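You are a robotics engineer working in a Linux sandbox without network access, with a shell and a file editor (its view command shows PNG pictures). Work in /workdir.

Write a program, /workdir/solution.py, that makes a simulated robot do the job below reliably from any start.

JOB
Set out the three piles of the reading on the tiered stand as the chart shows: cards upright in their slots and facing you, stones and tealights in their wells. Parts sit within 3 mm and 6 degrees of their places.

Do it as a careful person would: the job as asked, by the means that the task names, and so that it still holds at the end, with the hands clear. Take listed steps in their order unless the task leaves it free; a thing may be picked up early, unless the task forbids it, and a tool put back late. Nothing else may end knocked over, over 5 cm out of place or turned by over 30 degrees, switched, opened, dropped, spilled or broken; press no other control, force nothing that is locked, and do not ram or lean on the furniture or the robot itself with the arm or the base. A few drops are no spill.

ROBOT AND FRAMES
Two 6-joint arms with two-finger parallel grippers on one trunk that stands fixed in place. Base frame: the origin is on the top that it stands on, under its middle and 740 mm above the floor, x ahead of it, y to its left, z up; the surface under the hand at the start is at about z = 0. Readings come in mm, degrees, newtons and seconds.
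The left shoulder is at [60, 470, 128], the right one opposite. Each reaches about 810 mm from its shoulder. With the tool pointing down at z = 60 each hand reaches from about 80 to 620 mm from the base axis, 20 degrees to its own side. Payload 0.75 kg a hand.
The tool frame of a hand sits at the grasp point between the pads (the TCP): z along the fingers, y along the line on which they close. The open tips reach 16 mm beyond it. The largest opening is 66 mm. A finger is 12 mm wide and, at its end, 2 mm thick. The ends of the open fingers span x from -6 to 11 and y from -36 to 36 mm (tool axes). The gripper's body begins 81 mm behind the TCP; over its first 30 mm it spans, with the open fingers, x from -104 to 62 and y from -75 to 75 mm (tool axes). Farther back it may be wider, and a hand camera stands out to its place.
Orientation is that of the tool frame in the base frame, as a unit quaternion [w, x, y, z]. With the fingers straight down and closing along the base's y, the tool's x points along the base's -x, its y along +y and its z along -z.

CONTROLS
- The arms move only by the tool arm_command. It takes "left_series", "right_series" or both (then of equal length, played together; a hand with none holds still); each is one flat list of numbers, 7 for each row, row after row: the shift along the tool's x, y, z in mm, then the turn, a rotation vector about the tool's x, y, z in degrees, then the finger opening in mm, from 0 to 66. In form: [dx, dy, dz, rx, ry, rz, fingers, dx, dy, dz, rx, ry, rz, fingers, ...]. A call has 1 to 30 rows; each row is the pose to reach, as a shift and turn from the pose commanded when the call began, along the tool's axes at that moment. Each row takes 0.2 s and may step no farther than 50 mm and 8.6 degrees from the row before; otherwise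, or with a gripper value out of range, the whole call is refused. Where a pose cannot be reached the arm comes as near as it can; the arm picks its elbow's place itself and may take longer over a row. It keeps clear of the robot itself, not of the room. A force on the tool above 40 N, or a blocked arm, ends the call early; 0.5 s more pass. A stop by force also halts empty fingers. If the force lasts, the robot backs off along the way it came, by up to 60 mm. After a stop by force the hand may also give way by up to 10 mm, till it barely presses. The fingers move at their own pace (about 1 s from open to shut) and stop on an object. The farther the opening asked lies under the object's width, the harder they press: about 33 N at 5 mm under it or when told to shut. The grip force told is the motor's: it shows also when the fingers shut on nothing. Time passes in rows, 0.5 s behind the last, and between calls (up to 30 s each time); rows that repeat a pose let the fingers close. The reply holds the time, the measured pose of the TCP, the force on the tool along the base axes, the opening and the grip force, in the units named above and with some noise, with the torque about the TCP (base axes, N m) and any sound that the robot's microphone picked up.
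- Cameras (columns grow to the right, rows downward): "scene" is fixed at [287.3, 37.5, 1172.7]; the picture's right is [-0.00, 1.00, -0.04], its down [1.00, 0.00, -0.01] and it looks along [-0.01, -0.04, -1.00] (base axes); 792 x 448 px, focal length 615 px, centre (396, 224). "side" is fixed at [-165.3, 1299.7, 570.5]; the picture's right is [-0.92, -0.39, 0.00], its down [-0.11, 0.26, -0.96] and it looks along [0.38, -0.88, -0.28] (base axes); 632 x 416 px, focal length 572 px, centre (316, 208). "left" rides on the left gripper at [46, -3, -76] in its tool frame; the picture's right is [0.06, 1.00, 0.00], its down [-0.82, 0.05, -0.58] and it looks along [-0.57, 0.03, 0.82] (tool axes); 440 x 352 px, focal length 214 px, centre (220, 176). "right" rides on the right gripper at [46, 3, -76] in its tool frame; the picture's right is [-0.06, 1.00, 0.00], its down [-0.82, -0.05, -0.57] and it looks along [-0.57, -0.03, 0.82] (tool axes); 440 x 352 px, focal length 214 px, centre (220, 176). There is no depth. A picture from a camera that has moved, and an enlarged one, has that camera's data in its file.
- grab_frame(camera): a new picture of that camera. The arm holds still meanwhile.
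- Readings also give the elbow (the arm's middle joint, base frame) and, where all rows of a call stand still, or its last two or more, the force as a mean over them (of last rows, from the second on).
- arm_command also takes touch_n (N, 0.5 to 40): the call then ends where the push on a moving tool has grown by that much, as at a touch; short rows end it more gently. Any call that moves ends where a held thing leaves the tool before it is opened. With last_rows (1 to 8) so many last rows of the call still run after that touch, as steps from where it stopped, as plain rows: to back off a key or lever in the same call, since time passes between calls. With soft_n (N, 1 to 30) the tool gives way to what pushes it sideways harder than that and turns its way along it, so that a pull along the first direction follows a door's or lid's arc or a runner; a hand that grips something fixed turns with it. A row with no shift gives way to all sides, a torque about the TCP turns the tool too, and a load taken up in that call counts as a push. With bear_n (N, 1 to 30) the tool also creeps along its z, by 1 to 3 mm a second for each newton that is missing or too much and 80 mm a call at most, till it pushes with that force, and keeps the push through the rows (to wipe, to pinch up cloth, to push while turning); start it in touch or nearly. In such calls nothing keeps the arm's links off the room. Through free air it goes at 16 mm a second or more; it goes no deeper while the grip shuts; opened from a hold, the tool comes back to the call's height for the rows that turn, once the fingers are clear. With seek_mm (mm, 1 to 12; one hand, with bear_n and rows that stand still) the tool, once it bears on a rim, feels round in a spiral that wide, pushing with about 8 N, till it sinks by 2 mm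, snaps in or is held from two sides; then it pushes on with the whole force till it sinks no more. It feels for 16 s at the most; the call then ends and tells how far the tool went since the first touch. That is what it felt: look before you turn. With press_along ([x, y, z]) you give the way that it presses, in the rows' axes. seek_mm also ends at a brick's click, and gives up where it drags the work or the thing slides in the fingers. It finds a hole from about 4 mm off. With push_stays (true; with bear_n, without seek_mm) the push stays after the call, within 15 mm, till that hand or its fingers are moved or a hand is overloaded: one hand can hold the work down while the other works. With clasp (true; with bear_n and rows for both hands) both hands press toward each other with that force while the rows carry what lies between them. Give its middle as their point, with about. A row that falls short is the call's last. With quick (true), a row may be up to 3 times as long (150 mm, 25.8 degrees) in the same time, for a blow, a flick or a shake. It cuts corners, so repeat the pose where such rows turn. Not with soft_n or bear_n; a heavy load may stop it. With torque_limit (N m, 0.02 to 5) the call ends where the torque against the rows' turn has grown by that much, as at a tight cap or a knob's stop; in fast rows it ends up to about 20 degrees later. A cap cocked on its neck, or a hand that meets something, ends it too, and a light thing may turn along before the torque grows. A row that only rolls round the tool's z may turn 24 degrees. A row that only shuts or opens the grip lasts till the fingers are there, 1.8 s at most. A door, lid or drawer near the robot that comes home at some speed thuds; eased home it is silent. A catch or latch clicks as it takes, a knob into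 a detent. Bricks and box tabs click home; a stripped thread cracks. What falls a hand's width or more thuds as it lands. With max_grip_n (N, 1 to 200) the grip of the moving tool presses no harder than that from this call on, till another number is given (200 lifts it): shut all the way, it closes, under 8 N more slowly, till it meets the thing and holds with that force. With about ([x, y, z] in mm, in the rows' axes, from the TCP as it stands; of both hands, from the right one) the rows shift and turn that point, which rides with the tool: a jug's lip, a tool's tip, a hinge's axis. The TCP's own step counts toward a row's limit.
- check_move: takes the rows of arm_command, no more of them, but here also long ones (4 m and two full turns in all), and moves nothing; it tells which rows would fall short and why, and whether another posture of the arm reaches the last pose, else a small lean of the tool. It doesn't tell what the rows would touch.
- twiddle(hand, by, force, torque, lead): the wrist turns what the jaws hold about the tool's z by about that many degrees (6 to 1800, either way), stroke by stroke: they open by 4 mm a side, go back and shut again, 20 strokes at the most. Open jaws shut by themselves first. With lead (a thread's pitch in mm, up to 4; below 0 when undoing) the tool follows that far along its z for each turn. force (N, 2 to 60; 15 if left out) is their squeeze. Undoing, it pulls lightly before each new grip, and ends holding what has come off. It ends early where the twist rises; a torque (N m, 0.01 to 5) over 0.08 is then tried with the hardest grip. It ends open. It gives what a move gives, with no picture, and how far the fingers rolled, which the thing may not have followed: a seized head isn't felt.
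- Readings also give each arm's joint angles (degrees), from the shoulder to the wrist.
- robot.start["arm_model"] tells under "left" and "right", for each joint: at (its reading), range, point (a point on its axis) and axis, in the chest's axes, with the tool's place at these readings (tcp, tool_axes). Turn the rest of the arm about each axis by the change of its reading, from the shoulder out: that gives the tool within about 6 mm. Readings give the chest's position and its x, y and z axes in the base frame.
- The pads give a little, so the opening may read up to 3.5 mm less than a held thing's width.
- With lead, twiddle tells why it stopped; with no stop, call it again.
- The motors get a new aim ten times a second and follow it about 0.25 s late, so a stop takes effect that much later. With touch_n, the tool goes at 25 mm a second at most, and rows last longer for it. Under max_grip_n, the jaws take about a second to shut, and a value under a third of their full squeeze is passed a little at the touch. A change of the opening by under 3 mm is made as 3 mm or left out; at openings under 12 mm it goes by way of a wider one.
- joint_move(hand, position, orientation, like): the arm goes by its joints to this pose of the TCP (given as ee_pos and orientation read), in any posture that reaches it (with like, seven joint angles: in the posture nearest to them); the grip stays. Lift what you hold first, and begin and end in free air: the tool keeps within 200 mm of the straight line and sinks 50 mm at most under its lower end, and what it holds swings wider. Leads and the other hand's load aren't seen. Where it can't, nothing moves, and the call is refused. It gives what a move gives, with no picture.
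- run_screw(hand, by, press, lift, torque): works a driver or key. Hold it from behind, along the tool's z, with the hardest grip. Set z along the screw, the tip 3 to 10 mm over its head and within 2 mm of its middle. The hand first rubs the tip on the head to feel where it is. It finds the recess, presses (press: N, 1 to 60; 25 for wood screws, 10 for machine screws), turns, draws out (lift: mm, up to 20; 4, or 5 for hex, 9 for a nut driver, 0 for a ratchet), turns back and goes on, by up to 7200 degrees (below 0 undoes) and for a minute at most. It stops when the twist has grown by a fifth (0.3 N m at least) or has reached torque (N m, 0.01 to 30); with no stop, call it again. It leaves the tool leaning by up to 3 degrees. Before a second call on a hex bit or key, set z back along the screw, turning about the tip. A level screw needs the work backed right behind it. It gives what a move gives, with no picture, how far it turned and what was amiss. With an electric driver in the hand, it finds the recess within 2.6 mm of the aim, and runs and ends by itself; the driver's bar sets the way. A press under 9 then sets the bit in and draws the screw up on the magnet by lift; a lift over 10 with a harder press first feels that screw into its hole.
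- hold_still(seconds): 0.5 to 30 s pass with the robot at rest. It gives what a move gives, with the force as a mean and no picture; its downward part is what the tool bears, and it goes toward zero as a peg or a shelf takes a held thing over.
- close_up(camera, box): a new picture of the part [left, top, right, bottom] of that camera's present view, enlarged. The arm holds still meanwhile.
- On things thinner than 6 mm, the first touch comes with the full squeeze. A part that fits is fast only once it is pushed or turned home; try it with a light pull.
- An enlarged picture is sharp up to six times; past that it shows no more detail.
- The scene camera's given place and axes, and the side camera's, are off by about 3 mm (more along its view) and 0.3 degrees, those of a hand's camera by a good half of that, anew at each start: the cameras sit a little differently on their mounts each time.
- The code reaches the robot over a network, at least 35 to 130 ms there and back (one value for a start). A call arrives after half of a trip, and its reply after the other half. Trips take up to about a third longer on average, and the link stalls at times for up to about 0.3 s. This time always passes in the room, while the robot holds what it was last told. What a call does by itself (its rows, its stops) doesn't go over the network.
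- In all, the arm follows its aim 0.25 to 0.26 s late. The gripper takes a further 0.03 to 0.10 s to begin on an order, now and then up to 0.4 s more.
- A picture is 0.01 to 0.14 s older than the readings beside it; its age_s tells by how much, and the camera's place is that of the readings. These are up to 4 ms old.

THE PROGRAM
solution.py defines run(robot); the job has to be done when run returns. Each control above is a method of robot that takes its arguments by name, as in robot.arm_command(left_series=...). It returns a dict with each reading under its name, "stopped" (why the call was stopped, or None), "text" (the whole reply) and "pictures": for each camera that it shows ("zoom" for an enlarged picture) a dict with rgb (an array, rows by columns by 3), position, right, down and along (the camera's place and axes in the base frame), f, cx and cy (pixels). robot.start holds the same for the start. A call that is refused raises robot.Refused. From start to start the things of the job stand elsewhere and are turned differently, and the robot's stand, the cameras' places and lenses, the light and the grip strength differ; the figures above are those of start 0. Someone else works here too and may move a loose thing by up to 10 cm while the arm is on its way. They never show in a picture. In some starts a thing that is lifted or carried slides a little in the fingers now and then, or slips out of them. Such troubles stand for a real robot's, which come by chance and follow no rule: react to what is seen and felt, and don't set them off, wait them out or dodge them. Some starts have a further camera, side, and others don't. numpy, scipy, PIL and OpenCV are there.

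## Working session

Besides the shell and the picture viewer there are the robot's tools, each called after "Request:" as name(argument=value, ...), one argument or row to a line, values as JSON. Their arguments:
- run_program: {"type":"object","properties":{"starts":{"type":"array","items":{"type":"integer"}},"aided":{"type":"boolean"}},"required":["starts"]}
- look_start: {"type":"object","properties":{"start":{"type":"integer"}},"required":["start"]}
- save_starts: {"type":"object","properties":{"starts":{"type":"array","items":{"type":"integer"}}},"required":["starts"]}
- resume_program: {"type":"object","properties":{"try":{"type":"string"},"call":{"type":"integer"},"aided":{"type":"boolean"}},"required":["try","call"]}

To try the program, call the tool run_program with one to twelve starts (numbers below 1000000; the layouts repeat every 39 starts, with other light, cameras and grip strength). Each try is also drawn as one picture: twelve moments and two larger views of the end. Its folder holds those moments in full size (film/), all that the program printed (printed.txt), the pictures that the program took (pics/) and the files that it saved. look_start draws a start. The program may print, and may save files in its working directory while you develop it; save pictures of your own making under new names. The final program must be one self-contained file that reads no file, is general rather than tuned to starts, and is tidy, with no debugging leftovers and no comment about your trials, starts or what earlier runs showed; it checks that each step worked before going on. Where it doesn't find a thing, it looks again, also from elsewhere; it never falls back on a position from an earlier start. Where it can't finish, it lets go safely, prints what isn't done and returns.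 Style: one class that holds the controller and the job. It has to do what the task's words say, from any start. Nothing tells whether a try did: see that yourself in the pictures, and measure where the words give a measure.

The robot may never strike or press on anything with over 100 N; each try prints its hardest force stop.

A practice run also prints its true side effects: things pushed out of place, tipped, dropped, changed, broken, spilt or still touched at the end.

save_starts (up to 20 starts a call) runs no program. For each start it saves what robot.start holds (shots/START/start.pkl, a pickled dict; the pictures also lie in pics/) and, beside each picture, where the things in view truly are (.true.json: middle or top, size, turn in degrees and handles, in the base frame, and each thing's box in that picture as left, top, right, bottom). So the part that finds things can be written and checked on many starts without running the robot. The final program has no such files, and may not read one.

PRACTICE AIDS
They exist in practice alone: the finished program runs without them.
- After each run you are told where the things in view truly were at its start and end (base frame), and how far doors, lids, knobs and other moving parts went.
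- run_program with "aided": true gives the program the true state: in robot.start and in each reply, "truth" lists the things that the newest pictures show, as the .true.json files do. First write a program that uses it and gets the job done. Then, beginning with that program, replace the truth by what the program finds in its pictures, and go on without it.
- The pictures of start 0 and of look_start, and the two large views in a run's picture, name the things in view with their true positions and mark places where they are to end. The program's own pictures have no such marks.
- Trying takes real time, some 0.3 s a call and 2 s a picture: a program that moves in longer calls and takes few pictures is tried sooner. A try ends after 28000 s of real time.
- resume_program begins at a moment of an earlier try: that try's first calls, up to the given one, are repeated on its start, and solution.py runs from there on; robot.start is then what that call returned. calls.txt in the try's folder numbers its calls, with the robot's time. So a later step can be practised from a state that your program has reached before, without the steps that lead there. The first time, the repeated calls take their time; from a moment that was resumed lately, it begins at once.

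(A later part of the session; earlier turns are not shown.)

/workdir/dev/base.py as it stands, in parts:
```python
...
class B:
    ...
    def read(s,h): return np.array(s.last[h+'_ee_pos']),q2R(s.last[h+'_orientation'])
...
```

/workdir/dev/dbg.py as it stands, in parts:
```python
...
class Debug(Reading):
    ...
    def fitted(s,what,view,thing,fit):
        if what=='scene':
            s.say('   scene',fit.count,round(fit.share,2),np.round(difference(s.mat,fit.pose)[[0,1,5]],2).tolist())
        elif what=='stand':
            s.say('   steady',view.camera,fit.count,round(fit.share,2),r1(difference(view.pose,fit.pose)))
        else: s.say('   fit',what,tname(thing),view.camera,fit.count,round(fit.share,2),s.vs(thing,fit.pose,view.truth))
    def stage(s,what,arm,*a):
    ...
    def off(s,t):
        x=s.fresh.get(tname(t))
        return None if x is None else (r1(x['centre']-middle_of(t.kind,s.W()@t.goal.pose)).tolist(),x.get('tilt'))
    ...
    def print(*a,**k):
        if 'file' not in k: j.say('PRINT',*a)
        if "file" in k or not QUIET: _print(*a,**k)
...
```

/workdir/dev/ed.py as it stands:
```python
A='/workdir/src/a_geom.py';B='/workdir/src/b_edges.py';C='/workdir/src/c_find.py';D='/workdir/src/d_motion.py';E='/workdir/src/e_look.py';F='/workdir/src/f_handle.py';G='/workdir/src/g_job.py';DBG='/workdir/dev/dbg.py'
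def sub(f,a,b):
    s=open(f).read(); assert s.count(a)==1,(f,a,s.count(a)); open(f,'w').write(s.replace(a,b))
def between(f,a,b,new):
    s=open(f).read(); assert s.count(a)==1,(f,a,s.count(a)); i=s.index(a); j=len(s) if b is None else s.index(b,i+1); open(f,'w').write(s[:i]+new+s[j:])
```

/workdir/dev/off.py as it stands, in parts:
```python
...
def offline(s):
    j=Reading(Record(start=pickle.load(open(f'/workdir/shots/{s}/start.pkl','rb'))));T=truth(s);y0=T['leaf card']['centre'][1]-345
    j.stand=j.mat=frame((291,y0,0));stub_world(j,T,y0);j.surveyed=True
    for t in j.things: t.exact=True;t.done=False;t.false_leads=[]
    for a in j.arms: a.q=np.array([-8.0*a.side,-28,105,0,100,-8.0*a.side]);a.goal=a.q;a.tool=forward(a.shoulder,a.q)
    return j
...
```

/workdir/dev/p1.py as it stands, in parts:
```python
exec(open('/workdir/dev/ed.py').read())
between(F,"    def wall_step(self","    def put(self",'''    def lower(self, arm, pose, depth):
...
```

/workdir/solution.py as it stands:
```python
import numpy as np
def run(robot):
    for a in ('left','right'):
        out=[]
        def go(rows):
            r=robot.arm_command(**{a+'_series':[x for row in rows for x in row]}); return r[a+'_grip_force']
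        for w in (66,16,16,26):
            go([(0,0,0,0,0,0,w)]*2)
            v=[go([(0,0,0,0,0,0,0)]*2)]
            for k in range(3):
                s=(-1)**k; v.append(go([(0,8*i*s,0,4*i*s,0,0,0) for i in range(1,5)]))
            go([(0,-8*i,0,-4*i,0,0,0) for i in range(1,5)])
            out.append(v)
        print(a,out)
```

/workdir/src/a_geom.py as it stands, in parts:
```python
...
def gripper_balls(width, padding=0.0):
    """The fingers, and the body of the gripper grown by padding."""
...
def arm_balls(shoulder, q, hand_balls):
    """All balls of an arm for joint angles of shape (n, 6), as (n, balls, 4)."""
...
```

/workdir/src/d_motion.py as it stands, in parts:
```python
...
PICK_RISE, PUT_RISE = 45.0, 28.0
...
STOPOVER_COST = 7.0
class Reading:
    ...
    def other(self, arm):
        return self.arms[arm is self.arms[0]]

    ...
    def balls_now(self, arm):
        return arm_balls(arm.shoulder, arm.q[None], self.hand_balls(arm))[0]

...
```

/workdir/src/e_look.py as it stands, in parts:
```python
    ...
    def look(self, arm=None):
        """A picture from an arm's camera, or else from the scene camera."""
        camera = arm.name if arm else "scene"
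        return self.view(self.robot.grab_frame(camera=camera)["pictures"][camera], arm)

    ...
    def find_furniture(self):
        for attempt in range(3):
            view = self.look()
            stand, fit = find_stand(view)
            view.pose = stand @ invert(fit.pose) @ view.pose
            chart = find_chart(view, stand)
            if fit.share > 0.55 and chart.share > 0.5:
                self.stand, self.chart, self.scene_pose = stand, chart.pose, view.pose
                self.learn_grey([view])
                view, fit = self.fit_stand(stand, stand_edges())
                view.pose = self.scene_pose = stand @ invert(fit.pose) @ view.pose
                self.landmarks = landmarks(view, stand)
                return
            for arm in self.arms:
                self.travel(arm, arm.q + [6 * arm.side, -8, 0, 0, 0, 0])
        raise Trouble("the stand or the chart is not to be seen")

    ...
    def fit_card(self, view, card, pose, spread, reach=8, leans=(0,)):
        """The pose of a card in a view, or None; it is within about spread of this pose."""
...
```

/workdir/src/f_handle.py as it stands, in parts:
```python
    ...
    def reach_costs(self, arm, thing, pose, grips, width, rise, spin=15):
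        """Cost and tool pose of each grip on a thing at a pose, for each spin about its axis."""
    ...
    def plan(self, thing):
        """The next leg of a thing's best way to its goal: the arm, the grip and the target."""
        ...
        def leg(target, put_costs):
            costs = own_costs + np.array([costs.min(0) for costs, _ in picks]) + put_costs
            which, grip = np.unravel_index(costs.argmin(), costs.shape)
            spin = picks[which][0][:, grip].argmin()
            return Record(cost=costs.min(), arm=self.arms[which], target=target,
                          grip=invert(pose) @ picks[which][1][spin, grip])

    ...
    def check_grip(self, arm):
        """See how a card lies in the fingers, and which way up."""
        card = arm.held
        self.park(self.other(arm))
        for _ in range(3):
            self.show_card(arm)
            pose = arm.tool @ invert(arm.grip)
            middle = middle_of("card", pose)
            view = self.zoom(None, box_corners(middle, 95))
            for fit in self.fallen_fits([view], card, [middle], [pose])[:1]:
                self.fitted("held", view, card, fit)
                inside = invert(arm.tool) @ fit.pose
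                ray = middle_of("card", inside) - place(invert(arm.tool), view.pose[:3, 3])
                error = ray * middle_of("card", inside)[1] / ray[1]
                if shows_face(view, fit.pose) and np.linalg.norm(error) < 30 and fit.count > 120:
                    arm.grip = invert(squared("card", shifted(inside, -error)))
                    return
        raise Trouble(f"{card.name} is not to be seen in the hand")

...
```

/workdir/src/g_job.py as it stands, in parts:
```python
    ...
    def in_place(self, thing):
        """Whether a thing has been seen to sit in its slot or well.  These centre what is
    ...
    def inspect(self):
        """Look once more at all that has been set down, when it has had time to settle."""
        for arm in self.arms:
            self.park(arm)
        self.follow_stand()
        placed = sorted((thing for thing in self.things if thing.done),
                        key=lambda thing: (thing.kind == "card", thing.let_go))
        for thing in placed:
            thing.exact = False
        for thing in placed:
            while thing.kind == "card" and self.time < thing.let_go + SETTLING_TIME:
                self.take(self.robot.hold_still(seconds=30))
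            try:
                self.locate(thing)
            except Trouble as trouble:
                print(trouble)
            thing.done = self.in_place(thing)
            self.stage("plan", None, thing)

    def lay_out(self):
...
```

```bash
cd /workdir; cat > /tmp/e2.py <<'EOF'
exec(open('/workdir/dev/ed.py').read())
sub(G,'''            thing.done = self.in_place(thing)
            self.stage("plan", None, thing)
''','''            thing.done = thing.exact = self.in_place(thing)
            self.stage("plan", None, thing)
''')
EOF
python3 /tmp/e2.py
cat > dev/strip.py <<'EOF'
import re,sys
s=open('/workdir/solution.py').read()
s=re.sub(r'    def (fitted|stage)\(self, \*what\):\n        pass\n\n','',s)
s=re.sub(r'^ *(for fit in fits\[:1\]: )?self\.(fitted|stage)\(.*\)\n','',s,flags=re.M)
assert 'fitted(' not in s and 'stage(' not in s
open('/workdir/solution.py','w').write(s)
EOF
cat > b.sh <<'EOF'
#!/bin/bash
cd /workdir; cat src/[a-z]_*.py > solution.py
if [ -n "$1" ]; then cat dev/dbg.py dev/$1.py >> solution.py; else python3 dev/strip.py; fi
python3 -m py_compile solution.py && wc -l solution.py
EOF
./b.sh; awk 'length>100{print FILENAME": "FNR": "length}' solution.py; python3 -m pyflakes solution.py 2>&1 | head; ls dev; cat dev/stub.py
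```

```text
2467 solution.py
solution.py: 861: 101
solution.py: 1630: 101
solution.py: 1972: 101
solution.py: 1990: 103
solution.py: 2120: 103
python3.13: No module named pyflakes
an.py
an2.py
arm.py
ba.py
ba0.py
ba2.py
base.py
cards.py
chart.py
chart2.py
col.py
dbg.py
e1.py
e2.py
e3.py
e4.py
e5.py
e6.py
ed.py
exp1.py
exp2.py
exp3.py
exp4.py
exp5.py
exp6.py
exp7.py
faces.pkl
fallen.pkl
fallen_fit0.pkl
fallen_fit19.pkl
fit.py
full.py
grip.py
keep.pkl
kin.py
lg.py
mont.py
mount.py
n.sh
off.py
p.sh
p1.py
rect.py
servo.py
sight.pkl
sight2.pkl
st.py
strip.py
stub.py
surv.py
survey.py
t10.py
t11.py
t12.py
t13.py
t14.py
t15.py
t16.py
t17.py
t18.py
t19.py
t2.py
t20.py
t21.py
t22.pkl
t22.py
t23.py
t24.py
t25.pkl
t25.py
t26.py
t27.py
t28.py
t29.py
t3.py
t30.py
t31.py
t32.py
t33.py
t34.py
t35.py
t36.py
t37.py
t38.py
t39.py
t4.py
t40.py
t41.py
t42.py
t43.py
t44.py
t45.py
t46.py
t47.py
t48.py
t48b.py
t49.py
t49b.py
t5.py
t50.py
t51.py
t6.py
t7.py
t8.py
t9.py
t_chart.py
t_stand.py
tru.py
w.sh
walls.py
CARDS={'moon':(312,-345,2,0),'heart':(432,-345,1,0),'river':(332,345,0,0),'flame':(282,345,2,1),'sun':(252,-345,1,1),'key':(372,-345,0,1),'leaf':(382,345,2,2),'star':(432,345,1,2),'feather':(232,345,0,2)}
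ITEMS={'jade marker':('stone',0),'rose quartz marker':('stone',1),'lapis marker':('stone',2),'yellow tealight':('tealight',0),'teal tealight':('tealight',1),'pink tealight':('tealight',2)}
def stub_world(j,T,y0):
    W=j.stand@frame((-291,-y0,0)); j.W=W
    for n,(x,y,st,pl) in CARDS.items():
        p=W@frame((x,y+y0,11)); j.racks.append(p); j.things.append(Record(name=n+' card',kind='card',pose=p,goal=j.slot(st,pl)))
    for n,(k,pl) in ITEMS.items():
        if n not in T: continue
        t=T[n]; R=turn(2,t['yaw'])@turn(0,t.get('tilt',0))
        j.things.append(Record(name=n,kind=k,pose=W@frame(t['centre']-R[:,2]*HALF_SIZES[k][2],R),goal=j.well(k,pl)))
    j.chart=W@frame((497,y0+10,5),turn(1,CHART_LEAN))
```

```bash
cd /workdir; awk 'length>100{print FILENAME": "FNR": "$0}' src/*.py; python3 - <<'EOF'
import ast,re
s=open('/workdir/solution.py').read(); t=ast.parse(s)
names=set()
for n in ast.walk(t):
    if isinstance(n,(ast.FunctionDef,ast.ClassDef)): names.add(n.name)
    if isinstance(n,ast.Name) and isinstance(n.ctx,ast.Store): names.add(n.id)
    if isinstance(n,ast.alias): names.add(n.asname or n.name)
    if isinstance(n,ast.Attribute) and isinstance(n.ctx,ast.Store): names.add(n.attr)
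print([n for n in names if len(re.findall(r'\b'+n+r'\b',s))<2])
# unused locals / args
for f in ast.walk(t):
    if isinstance(f,ast.FunctionDef):
        st={n.id for n in ast.walk(f) if isinstance(n,ast.Name) and isinstance(n.ctx,ast.Store)}|{a.arg for a in f.args.args}
        ld={n.id for n in ast.walk(f) if isinstance(n,ast.Name) and isinstance(n.ctx,ast.Load)}
        u=st-ld-{'_','self'}
        if u: print(f.name,u)
EOF
```

```text
src/c_find.py: 260:             np.linspace(-1, 1, 5 + 2 * (side % 2)), range(-48, 49, 16), (-90, 90), {-slant, slant})])
src/e_look.py: 294:                  self.fit_card(view, card, card.pose, (5, 5, 0.5, 0.2, 0.7, 3), 4) for card in cards]
src/f_handle.py: 96:         picks = [self.reach_costs(arm, thing, pose, grips, width, PICK_RISE, 5) for arm in self.arms]
src/f_handle.py: 114:                 legs.append(leg(stop, at_stop + STOPOVER_COST + (own_costs + at_stop + at_goal).min()))
src/f_handle.py: 252:         balls, others = arm_balls(arm.shoulder, q, gripper_balls(0.0)), self.balls_now(self.other(arm))
['__init__']
find_blobs {'count'}
find_furniture {'attempt'}
```

```bash
cd /workdir; cat src/b_edges.py
```

```text
# --------------------------------------------------------------------------
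# Pictures and edge models

# An edge is a fall in one of the first three tones, or else any step in colour.
BRIGHTNESS, WARMTH, LIKENESS, GREENNESS, CONTRAST = range(5)


def make_view(picture, pose, balls):
    """A picture with its camera's pose and the robot's balls at that moment."""
    smooth = cv2.GaussianBlur(picture["rgb"].astype(np.float32), (0, 0), 0.7)
    logs = np.log(smooth + 8)
    tones = np.dstack([np.log(smooth.mean(2) + 8), 1.2 * (logs[..., 0] - logs[..., 2]),
                       np.zeros_like(logs[..., 0]), 3 * (logs[..., 1] - logs.mean(2))])
    return Record(rgb=smooth, tones=tones, pose=pose, balls=balls, f=picture["f"], zoom=1.0,
                  centre=np.array([picture["cx"], picture["cy"]]) - 0.5,
                  size=np.array(smooth.shape[1::-1]))


def given_pose(picture):
    left, _, right = np.linalg.svd(np.transpose([picture[k] for k in ("right", "down", "along")]))
    return frame(picture["position"], left @ right)


def project(view, points):
    local = (points - view.pose[:3, 3]) @ view.pose[:3, :3]
    return view.centre + view.f * local[..., :2] / np.maximum(local[..., 2:], 1e-3)


def rays(view, pixels):
    flat = (np.asarray(pixels, float) - view.centre) / view.f
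    return unit(np.concatenate([flat, np.ones_like(flat[..., :1])], axis=-1) @ view.pose[:3, :3].T)


def on_level(view, pixels, z):
    """Where the rays through pixels meet the level z."""
    eye, directions = view.pose[:3, 3], rays(view, pixels)
    return eye + directions * (z - eye[2]) / directions[..., 2:]


def sample(image, pixels):
    """The image at pixels of shape (rows, columns, 2)."""
    pixels = np.clip(pixels, -9, 9999).astype(np.float32)
    return cv2.remap(image, pixels[..., 0], pixels[..., 1], cv2.INTER_CUBIC,
                     borderMode=cv2.BORDER_REPLICATE)


def in_picture(view, points, border=3):
    pixels = project(view, points)
    return ((pixels > border) & (pixels < view.size - 1 - border)).all(-1)


def seen(view, points, solids=()):
    return in_picture(view, points) & ~hidden(view.pose[:3, 3], points, solids, view.balls)


def edge(a, b, dark, tone, step=8.0, trim=4.0):
    """Rows of point, direction, direction of the lower tone, and kind of tone."""
    a, b = np.array(a, float), np.array(b, float)
    length = np.linalg.norm(b - a)
    places = np.linspace(trim, length - trim, max(3, round(length / step)))
    return np.array([[*(a + unit(b - a) * s), *unit(b - a), *dark, tone] for s in places])


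def moved_edges(pose, edges):
    axes = pose[:3, :3]
    return np.c_[place(pose, edges[:, :3]), edges[:, 3:6] @ axes.T, edges[:, 6:9] @ axes.T,
                 edges[:, 9]]


def stand_edges():
    """Slots and wells are dark; the outline is warm wood against the grey mat."""
    edges, half, sides = [], SLOT_HALF_LENGTH, (-STAND_HALF_WIDTH, STAND_HALF_WIDTH)
    for i, top in enumerate(STEP_TOPS):
        start = STEP_START + i * STEP_DEPTH
        x = start + STEP_DEPTH / 2
        for y in PILE_YS:
            edges += [edge((x + dx, y - half, top + dz), (x + dx, y + half, top + dz),
                           (-np.sign(dx), 0, 0), BRIGHTNESS)
                      for dx, dz in ((1.4, -1.4), (-1.8, -0.6))]
            edges += [edge((x - 0.8, y + end, top - 2), (x + 1.2, y + end, top - 2),
                           (0, -np.sign(end), 0), BRIGHTNESS, trim=0.8) for end in (-half, half)]
        edges += [edge((start, y, top - 2.2), (start + STEP_DEPTH, y, top - 2.2),
                       (0, np.sign(y), 0), WARMTH, 4) for y in sides]
    edges += [edge((STAND_FRONT, y, TRAY_TOP - 2.2), (STEP_START, y, TRAY_TOP - 2.2),
                   (0, np.sign(y), 0), WARMTH, 4) for y in sides]
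    edges += [edge((x, sides[0], z - 2.2), (x, sides[1], z - 2.2), (np.sign(x), 0, 0), WARMTH)
              for x, z in ((STAND_FRONT, TRAY_TOP), (STAND_BACK, STEP_TOPS[-1]))]
    for y in PILE_YS:
        for well in WELLS.values():
            for axes in turn(2, np.arange(0, 360, 15)):
                point = (WELL_X, y + well.y, TRAY_TOP - 1.65) + well.radius * axes[:, 0]
                edges.append([[*point, *axes[:, 1], *-axes[:, 0], BRIGHTNESS]])
    return np.vstack(edges)


def lay_edges(view, edges, solids):
    """Pixels of the edges, their normals toward the lower tone, and which are seen."""
    points, eye = edges[:, :3], view.pose[:3, 3]
    pixels = project(view, points)
    along = unit(project(view, points + 0.5 * edges[:, 3:6]) - pixels)
    normals = along[:, ::-1] * [-1, 1]
    normals *= np.sign(((project(view, points + 0.5 * edges[:, 6:9]) - pixels) * normals)
                       .sum(1, keepdims=True))
    outline = (edges[:, 9] != WARMTH) | (((eye - points) * edges[:, 6:9]).sum(1) < -2)
    return pixels, normals, outline & seen(view, points, solids)


def match_edges(view, edges, solids, radius):
    """For each visible edge point, the nearest fitting step in the picture."""
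    pixels, normals, shown = lay_edges(view, edges, solids)
    index = np.flatnonzero(shown)
    pixels, normals = pixels[index], normals[index]
    if not len(index):
        return Record(index=index, pixels=pixels, normals=normals, weights=np.zeros(0))
    steps = np.arange(-radius - 1, radius + 1.01, 0.5)
    rows = np.arange(len(index))
    tones = sample(view.tones, pixels[:, None] + steps[:, None] * normals[:, None])
    falls, steps = tones[:, :-2] - tones[:, 2:], steps[1:-1]
    contrast = np.linalg.norm(falls[..., [BRIGHTNESS, WARMTH, GREENNESS]], axis=-1)
    falls = np.dstack([falls, 0.7 * contrast])[rows, :, edges[index, 9].astype(int)]
    best = (falls * np.exp(-0.5 * (steps / radius) ** 2))[:, 1:-1].argmax(1) + 1
    before, peak, after = (falls[rows, best + k] for k in (-1, 0, 1))
    curve = np.minimum(before - 2 * peak + after, -1e-6)
    offsets = steps[best] + 0.25 * np.clip((before - after) / curve, -2, 2)
    weights = np.clip((peak - 0.025) / 0.06, 0, 1) * (peak >= np.maximum(before, after) - 0.003)
    return Record(index=index, pixels=pixels + offsets[:, None] * normals, normals=normals,
                  weights=weights)


def fit_edges(views, model, pose, spread, radii, solids=(), tolerance=0.7, aim=1e-3, start=None):
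    """Refine the pose of an edge model, searching each of the radii in turn.

    The model is an array of edges, or a function that gives one for a view and a
    pose.  The pose may be off by about spread (six numbers), each camera's aim by
    about aim degrees.  The search begins at start, if that is given.
    """
    first, pose = pose, pose if start is None else start
    views = [Record(**vars(view)) for view in views]
    spread = np.r_[spread, np.repeat([np.radians(aim) * view.f for view in views], 2)]
    prior, shifts = np.diag(1 / spread ** 2), np.zeros(2 * len(views))
    for radius in radii:
        edges = [model(view, pose) if callable(model) else model for view in views]
        matches = [match_edges(view, moved_edges(pose, own), solids, radius)
                   for view, own in zip(views, edges)]
        weights = np.concatenate([match.weights for match in matches])
        normals = block_diag(*[match.normals for match in matches])

        def misses(at):
            return np.concatenate([
                ((project(view, place(at, own[match.index, :3])) - match.pixels)
                 * match.normals).sum(1) for view, own, match in zip(views, edges, matches)])

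        for _ in range(4):
            miss = misses(pose)
            slopes = np.transpose([misses(nudged(pose, d)) - miss for d in 0.01 * np.eye(6)])
            slopes = np.hstack([slopes / 0.01, normals])
            scale = max(0.6 * tolerance, radius / 4)
            trust = 2 * weights / tolerance ** 2 / (1 + (miss / scale) ** 2) ** 2
            information = slopes.T @ (slopes * trust[:, None])
            pull = slopes.T @ (trust * miss) + prior @ np.r_[difference(first, pose), shifts]
            step = -np.linalg.solve(information + prior, pull)
            pose, shifts = nudged(pose, step[:6]), shifts + step[6:]
            for view, shift in zip(views, step[6:].reshape(-1, 2)):
                view.centre = view.centre + shift
    good = (weights > 0.3) & (np.abs(miss) < tolerance)
    return Record(pose=pose, information=information[:6, :6], count=good.sum(),
                  share=good.sum() / max(len(good), 1))


def best_shift(view, edges, solids, reach):
    """The shift in pixels, up to reach, that lays the edges best on the picture."""
    if not hasattr(view, "slopes"):
        tones = cv2.GaussianBlur(view.tones, (0, 0), 0.8)
        slopes = np.stack([cv2.Sobel(tones, -1, 1, 0), cv2.Sobel(tones, -1, 0, 1)], axis=-1) / 8
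        slopes /= np.linalg.norm(slopes, axis=-1, keepdims=True) + 0.04
        view.slopes = np.pad(slopes.transpose(2, 3, 0, 1), [(0, 0)] * 2 + [(60, 60)] * 2)
    pixels, normals, shown = lay_edges(view, edges, solids)
    score = np.zeros((2 * reach + 1,) * 2, np.float32)
    for (u, v), normal, tone in zip(pixels[shown].round().astype(int) + 60, normals[shown],
                                    edges[shown, 9].astype(int)):
        patch = view.slopes[tone, :, v - reach:v + reach + 1, u - reach:u + reach + 1]
        score -= normal[0] * patch[0] + normal[1] * patch[1]
    v, u = np.unravel_index(score.argmax(), score.shape)
    return score.max(), np.array([u, v]) - reach


def resect(view, edges, solids, doubt):
    """The camera's true pose from known edges; its aim may be off by doubt degrees."""
    first, best = view.pose, (-np.inf, view.pose)
    aims = (-3, 0, 3) if doubt > 3 else (0,)
    rolls = np.arange(-doubt, doubt + 0.1, 1.5) if doubt > 1 else (0,)
    reach = int(min(12, 4 + 8 * doubt) * view.zoom)
    for change in product(aims, aims, rolls):
        view.pose = first @ frame(axes=rotation(change))
        score, (u, v) = best_shift(view, edges[::2], solids, reach)
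        if score > best[0]:
            best = score, view.pose @ frame(axes=rotation(np.degrees([v, -u, 0]) / view.f))
    view.pose = guess = best[1]
    fit = fit_edges([view], moved_edges(invert(guess), edges), guess @ invert(first) @ guess,
                    [6 * doubt] * 3 + [1.2 * doubt] * 3, (6, 4, 3, 2, 2)[int(doubt <= 1):], solids,
                    start=guess)
    view.pose = first
    fit.pose = guess @ invert(fit.pose) @ guess
    return fit


def plan_grid(xs, ys, z):
    x, y = np.meshgrid(xs, ys, indexing="ij")
    return np.dstack([x, y, np.full(x.shape, z)])


def find_stand(view):
    """The pose of the stand, a warm oblong on a grey mat, in a picture from above."""
    grid = plan_grid(np.arange(40, 640, 3.0), np.arange(-520, 520, 3.0), 45.0)
    warmth = sample(view.tones[..., WARMTH], project(view, grid))
    warmth = np.where(in_picture(view, grid), warmth, np.median(warmth)).astype(np.float32)
    local = plan_grid(np.arange(-171, 172, 3.0), np.arange(-240, 241, 3.0), 0.0)
    best = (-np.inf, None)
    for yaw in range(-20, 21, 2):
        x, y, _ = np.moveaxis(np.abs(local @ turn(2, yaw)), -1, 0)
        out = np.maximum(x + STAND_FRONT, y - STAND_HALF_WIDTH)
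        inner, ring = (out < 0) & (out > -30), (out > 0) & (out < 24)
        contrast = cv2.filter2D(warmth, -1, inner / inner.sum() - ring / ring.sum())
        where = np.unravel_index(contrast.argmax(), contrast.shape)
        if contrast.max() > best[0]:
            best = contrast.max(), frame(grid[where] * [1, 1, 0], turn(2, yaw))
    rough, edges, best = best[1], stand_edges(), (-np.inf, None)
    size = (view.pose[2, 3] - 45) / view.f
    for yaw in np.arange(-4, 4.1, 1.0):
        pose = rough @ frame(axes=turn(2, yaw))
        score, shift = best_shift(view, moved_edges(pose, edges), stand_solids(pose),
                                  int(24 / size))
        if score > best[0]:
            best = score, shifted(pose, size * (view.pose[:3, :2] @ shift) * [1, 1, 0])
    fit = fit_edges([view], edges, best[1], (10, 10, 6, 0.4, 0.4, 2), (4, 3, 2, 2),
                    stand_solids(best[1]))
    return frame(fit.pose[:3, 3] * [1, 1, 0], turn(2, heading(fit.pose))), fit



def landmarks(view, stand):
    """The edges of the stand and of the felt about it, just where this view shows them."""
    felt = [edge((x, -280, MAT_TOP), (x, 280, MAT_TOP), (1, 0, 0), CONTRAST)
            for x in (FELT_FRONT, FELT_BACK)]
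    edges = np.vstack([stand_edges(), *felt])
    match = match_edges(view, moved_edges(stand, edges), stand_solids(stand), 2 * view.zoom)
    edges = edges[match.index]
    edges[:, :3] = place(invert(stand), on_level(view, match.pixels, edges[:, 2:3]))
    return edges[match.weights > 0.5]
```

```bash
cd /workdir; cat src/c_find.py
```

```text
# --------------------------------------------------------------------------
# The chart and the cards

def oblong_edges(y, z, half_width, half_height, inward, step=8.0):
    """An oblong in the plane x = 0, darker inside (inward 1) or outside (-1)."""
    corners = [(0, y + a * half_width, z + b * half_height)
               for a, b in ((-1, -1), (1, -1), (1, 1), (-1, 1))]
    sides = zip(corners, corners[1:] + corners[:1])
    return [edge(a, b, inward * unit((0, y, z) - np.add(a, b) / 2), BRIGHTNESS, step)
            for a, b in sides]


def thumbnail_edges():
    return np.vstack([side for y, z in product(CHART_COLUMNS, CHART_ROWS)
                      for side in oblong_edges(y, z, *THUMBNAIL_SIZE[1:] / 2, 1)])


def chart_edges():
    rim = oblong_edges(0, CHART_HEIGHT / 2, CHART_WIDTH / 2, CHART_HEIGHT / 2, -1)
    return np.vstack([rim[0], rim[1], rim[3], thumbnail_edges()])


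def find_chart(view, stand):
    """The pose of the chart, which leans somewhere behind the stand."""
    edges, best = chart_edges(), (-np.inf, None)
    for y in range(-160, 161, 40):
        for yaw in range(-12, 13, 2):
            pose = stand @ frame((225, y, 5), turn(2, yaw) @ turn(1, CHART_LEAN))
            score, shift = best_shift(view, moved_edges(pose, edges), (), 24)
            if score > best[0]:
                middle = place(pose, (0, 0, CHART_ROWS[0]))
                moved = on_level(view, project(view, middle) + shift, middle[2])
                best = score, shifted(pose, moved - middle)
    return fit_edges([view], edges, best[1], (8, 8, 8, 1, 1, 2), (4, 3, 2, 2), tolerance=1.0)


def fit_chart(views, chart):
    """The chart's pose in close views.  Other lines run beside the edges of its little
    cards, so the fit starts where most of them have broad paper outside and print within."""
    edges, scores = thumbnail_edges(), 0.0
    points = place(chart, edges[:, :3])
    shifts = face_grid(*[np.arange(-7, 7.1, 0.5)] * 2).reshape(-1, 3)
    for view in views:
        shown = edges[seen(view, points) & in_picture(view, points, 20)]
        if len(shown):
            tones = np.array([sample(view.tones[..., BRIGHTNESS], project(view, place(
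                chart, shifts[:, None] + shown[:, :3] + inward * shown[:, 6:9])))
                for inward in (-1.6, -0.7, 0.7, 1.6)])
            scores += np.clip(tones[:2].min(0) - tones[2:].max(0), -0.05, 0.15).sum(1)
    return fit_edges(views, edges, chart, (4, 4, 4, 0.3, 0.2, 0.2), (4, 3, 3), tolerance=1.2,
                     start=chart @ frame(shifts[np.argmax(scores)]))


def face_grid(ys, zs):
    """Points of the plane x = 0, laid out as a picture that is seen from the front."""
    y, z = np.meshgrid(ys, zs)
    return np.dstack([0 * y, y, z])


def face_points():
    """One point for each square millimetre of a card's face."""
    return face_grid(CARD_WIDTH / 2 - 0.5 - np.arange(CARD_WIDTH),
                     CARD_HEIGHT - 0.5 - np.arange(CARD_HEIGHT))


def thumbnail_points(chart, step, pile):
    shares = (face_points() - CARD_HEIGHT / 2 * UP) / (1, CARD_WIDTH, CARD_HEIGHT)
    return place(chart, shares * THUMBNAIL_SIZE + (0, CHART_COLUMNS[pile], CHART_ROWS[step]))


def colour_tones(rgb):
    """Logarithmic brightness, redness and blueness."""
    red, green, blue = np.moveaxis(np.log(np.maximum(rgb, 0) + 4), -1, 0)
    return np.stack([(red + green + blue) / 3, red - green, blue - green], axis=-1)


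def colours_at(view, points):
    return sample(view.rgb, project(view, points)[None])[0]


def hue(colours):
    """The typical redness and blueness of some colours."""
    return np.median(colour_tones(colours), axis=0)[1:]


def face_edges(face):
    """An edge model of the picture on a card, without the card's own outline."""
    tone = cv2.GaussianBlur(np.log(np.maximum(face.mean(2), 0) + 8), (0, 0), 0.8)
    slope = np.dstack([cv2.Sobel(tone, -1, 1, 0), cv2.Sobel(tone, -1, 0, 1)]) / 8
    strength, uphill = np.linalg.norm(slope, axis=2), unit(slope)
    pixels = np.dstack(np.meshgrid(np.arange(CARD_WIDTH), np.arange(CARD_HEIGHT)))
    before, after = (sample(strength, pixels + k * uphill) for k in (-1, 1))
    crest = (strength > np.maximum(before, after)) & (strength > 0.025)
    offset = (before - after) / np.minimum(2 * (before + after - 2 * strength), -1e-9)
    downhill = np.dstack([0 * strength, uphill])
    middle = CARD_HEIGHT / 2 * UP
    points = (face_points() - offset[..., None] * downhill - middle) * PRINT_SCALE + middle
    points[..., 0] = -HALF_SIZES["card"][0]
    edges = []
    for top in range(3, int(CARD_HEIGHT) - 7, 5):
        for left in range(3, int(CARD_WIDTH) - 7, 5):
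            cell = (strength * crest)[top:top + 5, left:left + 5]
            at = tuple(np.unravel_index(cell.argmax(), cell.shape) + np.array([top, left]))
            if cell.any():
                edges.append([*points[at], *np.cross((1, 0, 0), downhill[at]), *downhill[at],
                              BRIGHTNESS])
    return np.array(edges)


def find_faces(view, faces, middle):
    """Likeness and pose of the best match for each face among the cards that stand in
    holders about a middle pose.  Only their heads show."""
    def shrunk(rgb):
        return cv2.GaussianBlur(colour_tones(rgb), (0, 0), 1.0)[::2, ::2].astype(np.float32)

    heads = [shrunk(face[1:38]) for face in faces]
    grid = face_grid(np.arange(180, -180, -1.0), np.arange(16, -54, -1.0))
    found = [(-1.0, None)] * len(faces)
    for yaw in range(-12, 13, 4):
        for x in range(-160, 181, 20):
            plane = middle @ frame((x, 0, RACK_FLOOR + CARD_HEIGHT), turn(2, yaw))
            points = place(plane, grid)
            picture = shrunk(sample(view.rgb, project(view, points)))
            for i, head in enumerate(heads):
                _, score, _, (u, v) = cv2.minMaxLoc(
                    cv2.matchTemplate(picture, head, cv2.TM_CCOEFF_NORMED))
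                match = points[2 * v, 2 * u + int(CARD_WIDTH / 2)]
                if score > found[i][0] and in_picture(view, match):
                    top = on_level(view, project(view, match), plane[2, 3] - 1.5)
                    found[i] = score, frame(top - (CARD_HEIGHT - 1.5) * UP, plane[:3, :3])
    return found


# --------------------------------------------------------------------------
# Cards that have fallen

def back_edges():
    """The back that all cards share: a gold frame and rosette on olive, in a pale rim."""
    half = np.array([CARD_WIDTH, CARD_HEIGHT]) / 2
    edges = oblong_edges(0, half[1], *(half - 0.9), 1, 6.0)
    for inward in (-1, 1):
        edges += oblong_edges(0, half[1], *(half - 7.6 - 0.7 * inward), inward, 6.0)
    for centre, step, side in product(range(0, 360, 30), (-42, -14, 14, 42), (-1, 1)):
        axes = turn(0, centre + step)
        point = half[1] * UP + 16.5 * turn(0, centre)[:, 1] + (16.5 + 0.6 * side) * axes[:, 1]
        edges.append([[*point, *axes[:, 2], *side * axes[:, 1], BRIGHTNESS]])
    return np.vstack(edges)


def shows_face(view, pose):
    return place(invert(pose), view.pose[:3, 3])[0] < 0


def shown_edges(card, view, pose):
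    return card.edges if shows_face(view, pose) else card.back_edges


def attitudes(full_turn):
    """Axes, in a camera's frame, of cards that show it a side at all slants and spins."""
    frontal = np.array([[0, -1, 0], [0, 0, -1], [1, 0, 0.0]])
    return [turn(2, about) @ turn(0, slant) @ turn(2, spin - about) @ frontal
            for slant, ways in ((0, 1), (38, 4), (54, 6), (65, 8), (73, 10))
            for about in np.arange(ways) * 180 / ways for spin in range(0, full_turn, 15)]


def match_pattern(image, pattern, scale, full_turn):
    """Rough maps from a pattern's middle, in mm, to the pixels that look most like it.
    Face on, the image has scale pixels to the mm and the pattern has one."""
    cell = 5.0 * scale
    small = cv2.resize(image, None, fx=1 / cell, fy=1 / cell, interpolation=cv2.INTER_AREA)
    small = cv2.copyMakeBorder(small, 6, 6, 6, 6, cv2.BORDER_REPLICATE)
    pattern, half = cv2.GaussianBlur(pattern, (0, 0), 2.5), np.array(pattern.shape[1::-1]) / 2
    matches, kept = [], []
    for axes in attitudes(full_turn):
        warp = -axes[:2, 1:] / 5.0
        reach = np.ceil(np.abs(warp) @ half)
        warped, mask = [cv2.warpAffine(layer, np.c_[warp, reach - warp @ half],
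                                       (2 * reach + 1).astype(int).tolist())
                        for layer in (pattern, np.ones(pattern.shape[:2], np.float32))]
        mask = np.uint8(mask > 0.99)
        scores = np.nan_to_num(cv2.matchTemplate(small, warped, cv2.TM_CCOEFF_NORMED, mask=mask))
        _, score, _, corner = cv2.minMaxLoc(scores * (scores < 1))
        matches.append((score - 2 / mask.sum() ** 0.5,
                        np.c_[warp * cell, (corner + reach - 5.5) * cell - 0.5]))
    for _, warp in sorted(matches, key=lambda match: -match[0]):
        if len(kept) < 5 and all((np.abs(warp - other) / scale > (0.4, 0.4, 20)).any()
                                 for other in kept):
            kept.append(warp)
    return [np.vstack([warp, (0, 0, 1)]) for warp in kept]


def warped(warp, points):
    mapped = points @ warp[:, :2].T + warp[:, 2]
    return mapped[..., :2] / mapped[..., 2:]


def align_pattern(image, pattern, warp):
    """Refine a map from a pattern to an image, from blurred to sharp."""
    height, width = pattern.shape[:2]
    grid = np.dstack(np.meshgrid(np.arange(0.5, width, 3) - width / 2,
                                 np.arange(0.5, height, 3) - height / 2))
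    pattern = cv2.GaussianBlur(pattern, (0, 0), 1.2)[::3, ::3]
    changes = np.eye(9)[:8].reshape(8, 3, 3) * np.outer((1, 1, 0.005), (0.02, 0.02, 1))
    for blur in np.geomspace(3.0, 0.6, 12):
        def misses(change):
            miss = np.atleast_3d(sample(image, warped(warp + warp @ change, grid)) - pattern)
            return cv2.GaussianBlur(miss - np.median(miss, (0, 1)), (0, 0), blur).ravel()

        miss = misses(0 * warp)
        slopes = np.transpose([misses(change) - misses(-change) for change in changes]) / 2
        trusted = slopes / (1 + (miss[:, None] / 0.12) ** 2)
        step = -np.linalg.solve(trusted.T @ slopes + 1e-3 * np.eye(8), trusted.T @ miss)
        warp = warp + warp @ np.tensordot(np.clip(1.4 * step, -4, 4), changes, 1)
    return warp


def poses_from(view, warp):
    """The two poses of a card, slanting either way, whose side maps to a view like this."""
    corners = np.array([(-1, -1), (1, -1), (1, 1), (-1, 1)]) * (CARD_WIDTH / 2, CARD_HEIGHT / 2)
    _, turns, shifts, _ = cv2.solvePnPGeneric(
        np.c_[corners, np.zeros(4)], (warped(warp, corners) - view.centre) / view.f, np.eye(3),
        None, flags=cv2.SOLVEPNP_IPPE)
    upright = frame((0, CARD_HEIGHT / 2, 0), [[0, -1, 0], [0, 0, -1], [1, 0, 0]])
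    return [view.pose @ frame(shift[:, 0], cv2.Rodrigues(vector)[0]) @ upright
            for vector, shift in zip(turns, shifts) if np.isfinite(vector).all()]


def guess_fallen(view, card, spot):
    """Poses at which a card, face up or down, may lie in a view of about this spot."""
    scale = view.f / ((spot - view.pose[:3, 3]) @ view.pose[:3, 2])
    colours = cv2.GaussianBlur(view.colours, (0, 0), scale)
    green = np.exp(-(((colours[..., 1:] - BACK_COLOUR) / BACK_COLOUR_SPREAD) ** 2).sum(-1) ** 2)
    back = np.pad(np.ones(card.face.shape[:2], np.float32), 12)
    return [pose @ side for image, pattern, side, full_turn in (
                (colours, colour_tones(card.face), frame(), 360),
                (np.float32(green), back, TURNED_OVER, 180))
            for warp in match_pattern(image, pattern, scale, full_turn)
            for pose in poses_from(view, align_pattern(image, pattern, warp))]


def fit_fallen(views, card, guesses, solids):
    """Fits of a card from each of these guesses, the best first."""
    fits = []
    for guess in guesses:
        scale = views[0].f / np.linalg.norm(middle_of("card", guess) - views[0].pose[:3, 3])
        radii = np.maximum(2, min(scale, 3) * np.array([6, 4, 3, 2, 1.5, 1.5]))
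        fits.append(fit_edges(views, partial(shown_edges, card), guess, (20, 20, 20, 8, 8, 8),
                              radii, solids, max(0.9, 0.7 * min(scale, 3)), 0.1))
    return sorted(fits, key=lambda fit: -fit.count * fit.share)


def rim_grips(slant):
    """Tool poses, in a card's frame, that take it by its rim with the fingers at a slant to
    its face, and a cost for each."""
    half = np.array([CARD_WIDTH, CARD_HEIGHT]) / 2 - (14 - slant / 9)
    side, share, angle, flip, slant = np.transpose([
        (side, *rest) for side in range(4) for rest in product(
            np.linspace(-1, 1, 5 + 2 * (side % 2)), range(-48, 49, 16), (-90, 90), {-slant, slant})])
    along, out = np.where(side % 2, half[::-1, None], half[:, None])
    grips = (frame(CARD_HEIGHT / 2 * UP, turn(0, 90 * side))
             @ frame(np.c_[0 * out, share * along, out],
                     pointing_down(flip, angle) @ turn(0, slant)) @ frame(-PAD))
    return grips, 2 * share ** 4 + (angle / 60) ** 2 + (slant / 14) ** 2


# --------------------------------------------------------------------------
# The stones and the tealights

def middle_of(kind, pose):
    return place(pose, HALF_SIZES[kind][2] * UP)


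def pose_about(kind, middle, axis=UP):
    """The pose, with a level y axis, of a thing with this middle and axis."""
    axes = turn(2, np.degrees(np.arctan2(axis[1], axis[0]))) @ turn(1, angle_between(axis, UP))
    return frame(middle - HALF_SIZES[kind][2] * axes[:, 2], axes)


def squared(kind, inside):
    """A thing's pose in the tool's frame once the pads have centred and aligned it."""
    axes, waist = inside[:3, :3], GRIP_HEIGHT[kind] * UP
    if kind == "card":
        axes = swing(axes[:, 0], axes[:, 0] * [0, 1, 0]) @ axes
        waist = place(invert(inside), PAD) * [0, 1, 1]
    else:
        axes = swing(axes[:, 2], axes[:, 2] * [1, 0, 1]) @ axes
    return frame(place(inside, waist) * [1, 0, 1] - axes @ waist, axes)


def box_corners(middle, half):
    return middle + np.multiply(half, 2.0 * np.indices((2, 2, 2)).reshape(3, -1).T - 1)


def ring_points(kind):
    around = turn(2, np.arange(0, 360, 6))[:, :, 0]
    return np.vstack([radius * around + z * UP for radius, z in PROFILES[kind]])


def outline_edges(kind, tone, view, pose):
    """The edge model of a round thing's outline in a view."""
    points = ring_points(kind)
    pixels = project(view, place(pose, points)).astype(np.float32)
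    hull = cv2.convexHull(pixels, returnPoints=False).ravel()
    hull = np.r_[hull, hull[0]]
    length = np.r_[0, np.linalg.norm(np.diff(pixels[hull], axis=0), axis=1).cumsum()]
    even = np.linspace(0, length[-1], 60, endpoint=False)

    def spaced(along):
        return np.transpose([np.interp(along % length[-1], length, c) for c in points[hull].T])

    here, step = spaced(even), length[-1] / 200
    return np.c_[here, unit(spaced(even + step) - spaced(even - step)),
                 unit(here - here.mean(0)), np.full(len(here), tone)]


def paint(mask, view, points, value):
    """Fill what the hull of these points covers in a view."""
    depth = (points - view.pose[:3, 3]) @ view.pose[:3, 2] - 10
    front, back = depth > 0, depth <= 0
    if not front.any():
        return mask
    share = depth[front, None] / (depth[front, None] - depth[back])
    cuts = points[front, None] + share[..., None] * (points[back] - points[front, None])
    pixels = project(view, np.vstack([points[front], cuts.reshape(-1, 3)]))
    return cv2.fillConvexPoly(mask, cv2.convexHull(pixels.round().astype(np.int32)), value)


def colour_classes(view, grey, covers):
    """For each pixel, the number of the nearest colour in the palette; -1 where covered."""
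    view.colours = colour_tones(view.rgb) - np.r_[0, grey].astype(np.float32)
    palette = np.float32([*PART_COLOURS.values(), *OTHER_COLOURS])
    chroma = cv2.GaussianBlur(view.colours[..., 1:], (0, 0), 0.8)
    classes = np.linalg.norm(chroma[:, :, None] - palette, axis=-1).argmin(-1).astype(np.int16)
    for points in covers:
        paint(classes, view, points, -1)
    return classes


def coloured_like(view, part):
    return view.classes == list(PART_COLOURS).index((part.colour, part.kind))


def find_blobs(view, part, supports):
    """Patches of a part's colour and size, the likeliest first."""
    mask = cv2.morphologyEx(np.uint8(coloured_like(view, part)), cv2.MORPH_OPEN, np.ones((2, 2)))
    mask = cv2.morphologyEx(mask, cv2.MORPH_CLOSE, np.ones((5, 5)))
    count, labels, stats, centres = cv2.connectedComponentsWithStats(mask)
    eye, blobs = view.pose[:3, 3], []
    for i in 1 + np.flatnonzero(stats[1:, 4] > 30):
        line = eye + np.arange(40.0, 1700, 2)[:, None] * rays(view, centres[i])
        gaps = clearance(np.c_[line, np.zeros(len(line))][:, None], supports)
        point = line[max(0, np.argmax(gaps < 0) - 10)]
        area = stats[i, 4] * ((point - eye) @ view.pose[:3, 2] / view.f) ** 2 / 900
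        spread = np.linalg.eigvalsh(np.cov(np.nonzero(labels == i)))
        fullness = stats[i, 4] / (4 * np.pi * spread[1])
        if gaps.min() < 0 and 0.2 < area < 2.2 and fullness > 0.25:
            blobs.append(Record(point=point, view=view, pixel=centres[i],
                                colour=np.median(view.colours[labels == i], axis=0),
                                flaw=abs(np.log(area)) + 2 * max(0, 0.6 - fullness)))
    return sorted(blobs, key=lambda blob: blob.flaw)


def set_likeness(view, colour):
    view.tones[..., LIKENESS] = -np.linalg.norm((view.colours - colour) * [0.3, 1, 1], axis=-1)


def crossing(blobs):
    """The point nearest to the lines of sight of some blobs."""
    normal, pull = 1e-3 * np.eye(3), 1e-3 * blobs[0].point
    for blob in blobs:
        ray = rays(blob.view, blob.pixel)
        across = np.eye(3) - np.outer(ray, ray)
        normal, pull = normal + across, pull + across @ blob.view.pose[:3, 3]
    return np.linalg.solve(normal, pull)


def fit_outline(kind, views, pose, spread, solids, reach, aim=1e-3):
    """Lay a round thing's outline on some views, from up to reach off.  The rim of a stone
    mirrors what is around it, so its own colour only leads the way."""
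    scale = views[0].f / np.linalg.norm(middle_of(kind, pose) - views[0].pose[:3, 3])
    radii, tolerance = np.maximum(2, scale * np.geomspace(reach, 1.6, 5)), max(0.8, 0.55 * scale)
    fit = fit_edges(views, partial(outline_edges, kind, LIKENESS), pose, spread, radii, solids,
                    tolerance, aim)
    if kind == "stone":
        fit = fit_edges(views, partial(outline_edges, kind, CONTRAST), pose, spread, radii[-2:],
                        solids, 1.4 * tolerance, aim, fit.pose)
    return fit


def fit_part(kind, blobs, solids):
    """The pose of a round thing, standing or lying, from its blobs in several views."""
    for blob in blobs:
        set_likeness(blob.view, blob.colour)
    views, point = [blob.view for blob in blobs], crossing(blobs)
    axes = [UP, *(turn(2, np.arange(0, 360, 45)) @ (1, 0, 0 if kind == "stone" else 0.8))]
    fits = []
    for axis in axes:
        start = pose_about(kind, point, axis)
        start = shifted(start, point - place(start, ring_points(kind).mean(0) * 0.9))
        fits.append(fit_outline(kind, views, start, (8, 8, 8, 25, 25, 1), solids, 7.0, 0.25))
    return max(fits, key=lambda fit: fit.count + 3 * fit.pose[2, 2])
```

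```bash
cd /workdir; cat > /tmp/e3.py <<'EOF'
exec(open('/workdir/dev/ed.py').read())
sub(C,'''        (side, *rest) for side in range(4) for rest in product(
            np.linspace(-1, 1, 5 + 2 * (side % 2)), range(-48, 49, 16), (-90, 90), {-slant, slant})])
''','''        (side, *rest) for side in range(4)
        for rest in product(np.linspace(-1, 1, 5 + 2 * (side % 2)), range(-48, 49, 16),
                            (-90, 90), {-slant, slant})])
''')
sub(C,'count, labels, stats, centres =','_, labels, stats, centres =')
sub(E,'''        for attempt in range(3):
            view = self.look()
            stand, fit''','''        for _ in range(3):
            view = self.look()
            stand, fit''')
sub(E,'''                 self.fit_card(view, card, card.pose, (5, 5, 0.5, 0.2, 0.7, 3), 4) for card in cards]
''','''                 self.fit_card(view, card, card.pose, (5, 5, 0.5, 0.2, 0.7, 3), 4)
                 for card in cards]
''')
sub(F,'''        picks = [self.reach_costs(arm, thing, pose, grips, width, PICK_RISE, 5) for arm in self.arms]
''','''        picks = [self.reach_costs(arm, thing, pose, grips, width, PICK_RISE, 5)
                 for arm in self.arms]
''')
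sub(F,'''                legs.append(leg(stop, at_stop + STOPOVER_COST + (own_costs + at_stop + at_goal).min()))
''','''                onward = STOPOVER_COST + (own_costs + at_stop + at_goal).min()
                legs.append(leg(stop, at_stop + onward))
''')
sub(F,'''        balls, others = arm_balls(arm.shoulder, q, gripper_balls(0.0)), self.balls_now(self.other(arm))
''','''        balls = arm_balls(arm.shoulder, q, gripper_balls(0.0))
        others = self.balls_now(self.other(arm))
''')
sub(B,'''fit



def landmarks''','''fit


def landmarks''')
EOF
python3 /tmp/e3.py; ./b.sh; awk 'length>100' solution.py; cat > dev/t52.py <<'EOF'
exec(open('/workdir/dev/off.py').read())
import os
# planner feasibility with the present in_range, on the saved starts
for s in eval(sys.argv[1]):
    if not os.path.exists(f'/workdir/shots/{s}/start.pkl'): continue
    j=offline(s); out=[]
    for t in j.things:
        t.fallen=False
    for t in j.things:
        l=j.plan(t); out.append('NONE' if l is None else f"{l.cost:.0f}{'' if l.target is t.goal else 's'}")
    print(s,' '.join(out),flush=True)
EOF
time python3 dev/t52.py "range(0,39,2)" > /tmp/a.txt & python3 dev/t52.py "range(1,39,2)" > /tmp/b.txt; wait; sort -n /tmp/a.txt /tmp/b.txt
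```

```text
2471 solution.py
0 3 2 0 1 0 0 3 2 1 17s 0 0 0 0 1
1 3 2 0 1 0 0 3 2 1 1 0 0 1 0 0
2 3 2 0 1 0 0 3 2 1 1 0 0 0 0 0
3 3 2 0 1 0 0 3 2 1 18s 3 2 0 0 0
4 3 2 0 1 0 0 3 2 1 1 0 1 0 0 0
5 1 1 0 3 0 0 7s 7s 4 0 1 1 1 0 0
6 3 2 0 1 0 0 3 2 1 1 0 0 0 0 0
7 3 2 0 1 0 0 3 2 1 1 0 2 0 0 0
8 3 2 0 1 0 0 3 2 1 2 0 0 0 0 0
9 3 2 0 1 0 0 3 2 1 1 0 0 0 0 0
10 3 2 0 1 0 0 3 2 1 1 0 1 0 1 0
11 3 2 0 1 0 0 3 2 1 1 0 0 0 0 0
12 3 2 0 1 0 0 3 2 1 11s 0 1 0 1 0
13 3 2 0 1 0 0 3 2 1 50s 0 14s 0 0 0
14 3 2 0 1 0 0 3 2 1 2 11s 0 1 0 0
15 3 2 0 1 0 0 3 2 1 45s 0 0 0 0 0
16 3 2 0 1 0 0 3 2 1 1 0 46s 0 0 0
17 3 2 0 1 0 0 3 2 1 1 0 1 0 0 2
18 3 2 0 1 0 0 3 2 1 1 0 0 2 0 0
19 3 2 0 1 0 0 3 2 1 12s 3 0 0 0 2
20 3 2 0 1 0 0 3 2 1 13s 0 1 0 0 0
21 3 2 0 1 0 0 3 2 1 1 0 0 1 1 0
22 1 1 0 3 0 0 7s 7s 4 0 0 1 0 0 1
23 3 2 0 1 0 0 3 2 1 2 0 35 2 0 1
24 3 2 0 1 0 0 3 2 1 1 11s 13s 0 0 0
25 2 1 0 2 0 0 7s 3 2 0 0 1 0 0 2
26 1 1 0 3 0 0 7s 7s 4 0 0 0 0 0 2
27 3 2 0 1 0 0 3 2 1 2 3 1 0 0 0
28 3 2 0 1 0 0 3 2 1 5 0 0 1 0 0
29 3 2 0 1 0 0 3 2 1 15s 11s 0 1 0 0
30 2 1 0 2 0 0 7s 3 2 1 0 1 0 0 0
31 3 2 0 1 0 0 3 2 1 1 0 0 0 0 0
32 3 2 0 1 0 0 3 2 1 2 0 1 0 0 1
33 3 2 0 1 0 0 3 2 1 3 0 0 0 0 0
34 3 2 0 1 0 0 3 2 1 39s 3 1 0 0 0
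35 3 2 0 1 0 0 3 2 1 1 0 53s 0 0 0
36 2 1 0 2 0 0 7s 3 2 0 0 0 0 2 3
37 3 2 0 1 0 0 3 2 1 1 0 0 2 0 0
38 3 2 0 1 0 0 3 2 1 1 0 1 0 1 0
real	0m40.653s
user	0m39.171s
sys	0m0.841s
```

```bash
cd /workdir; ./b.sh full; rm -rf /tmp/src_031; cp -r src /tmp/src_031
```

```text
2591 solution.py
```

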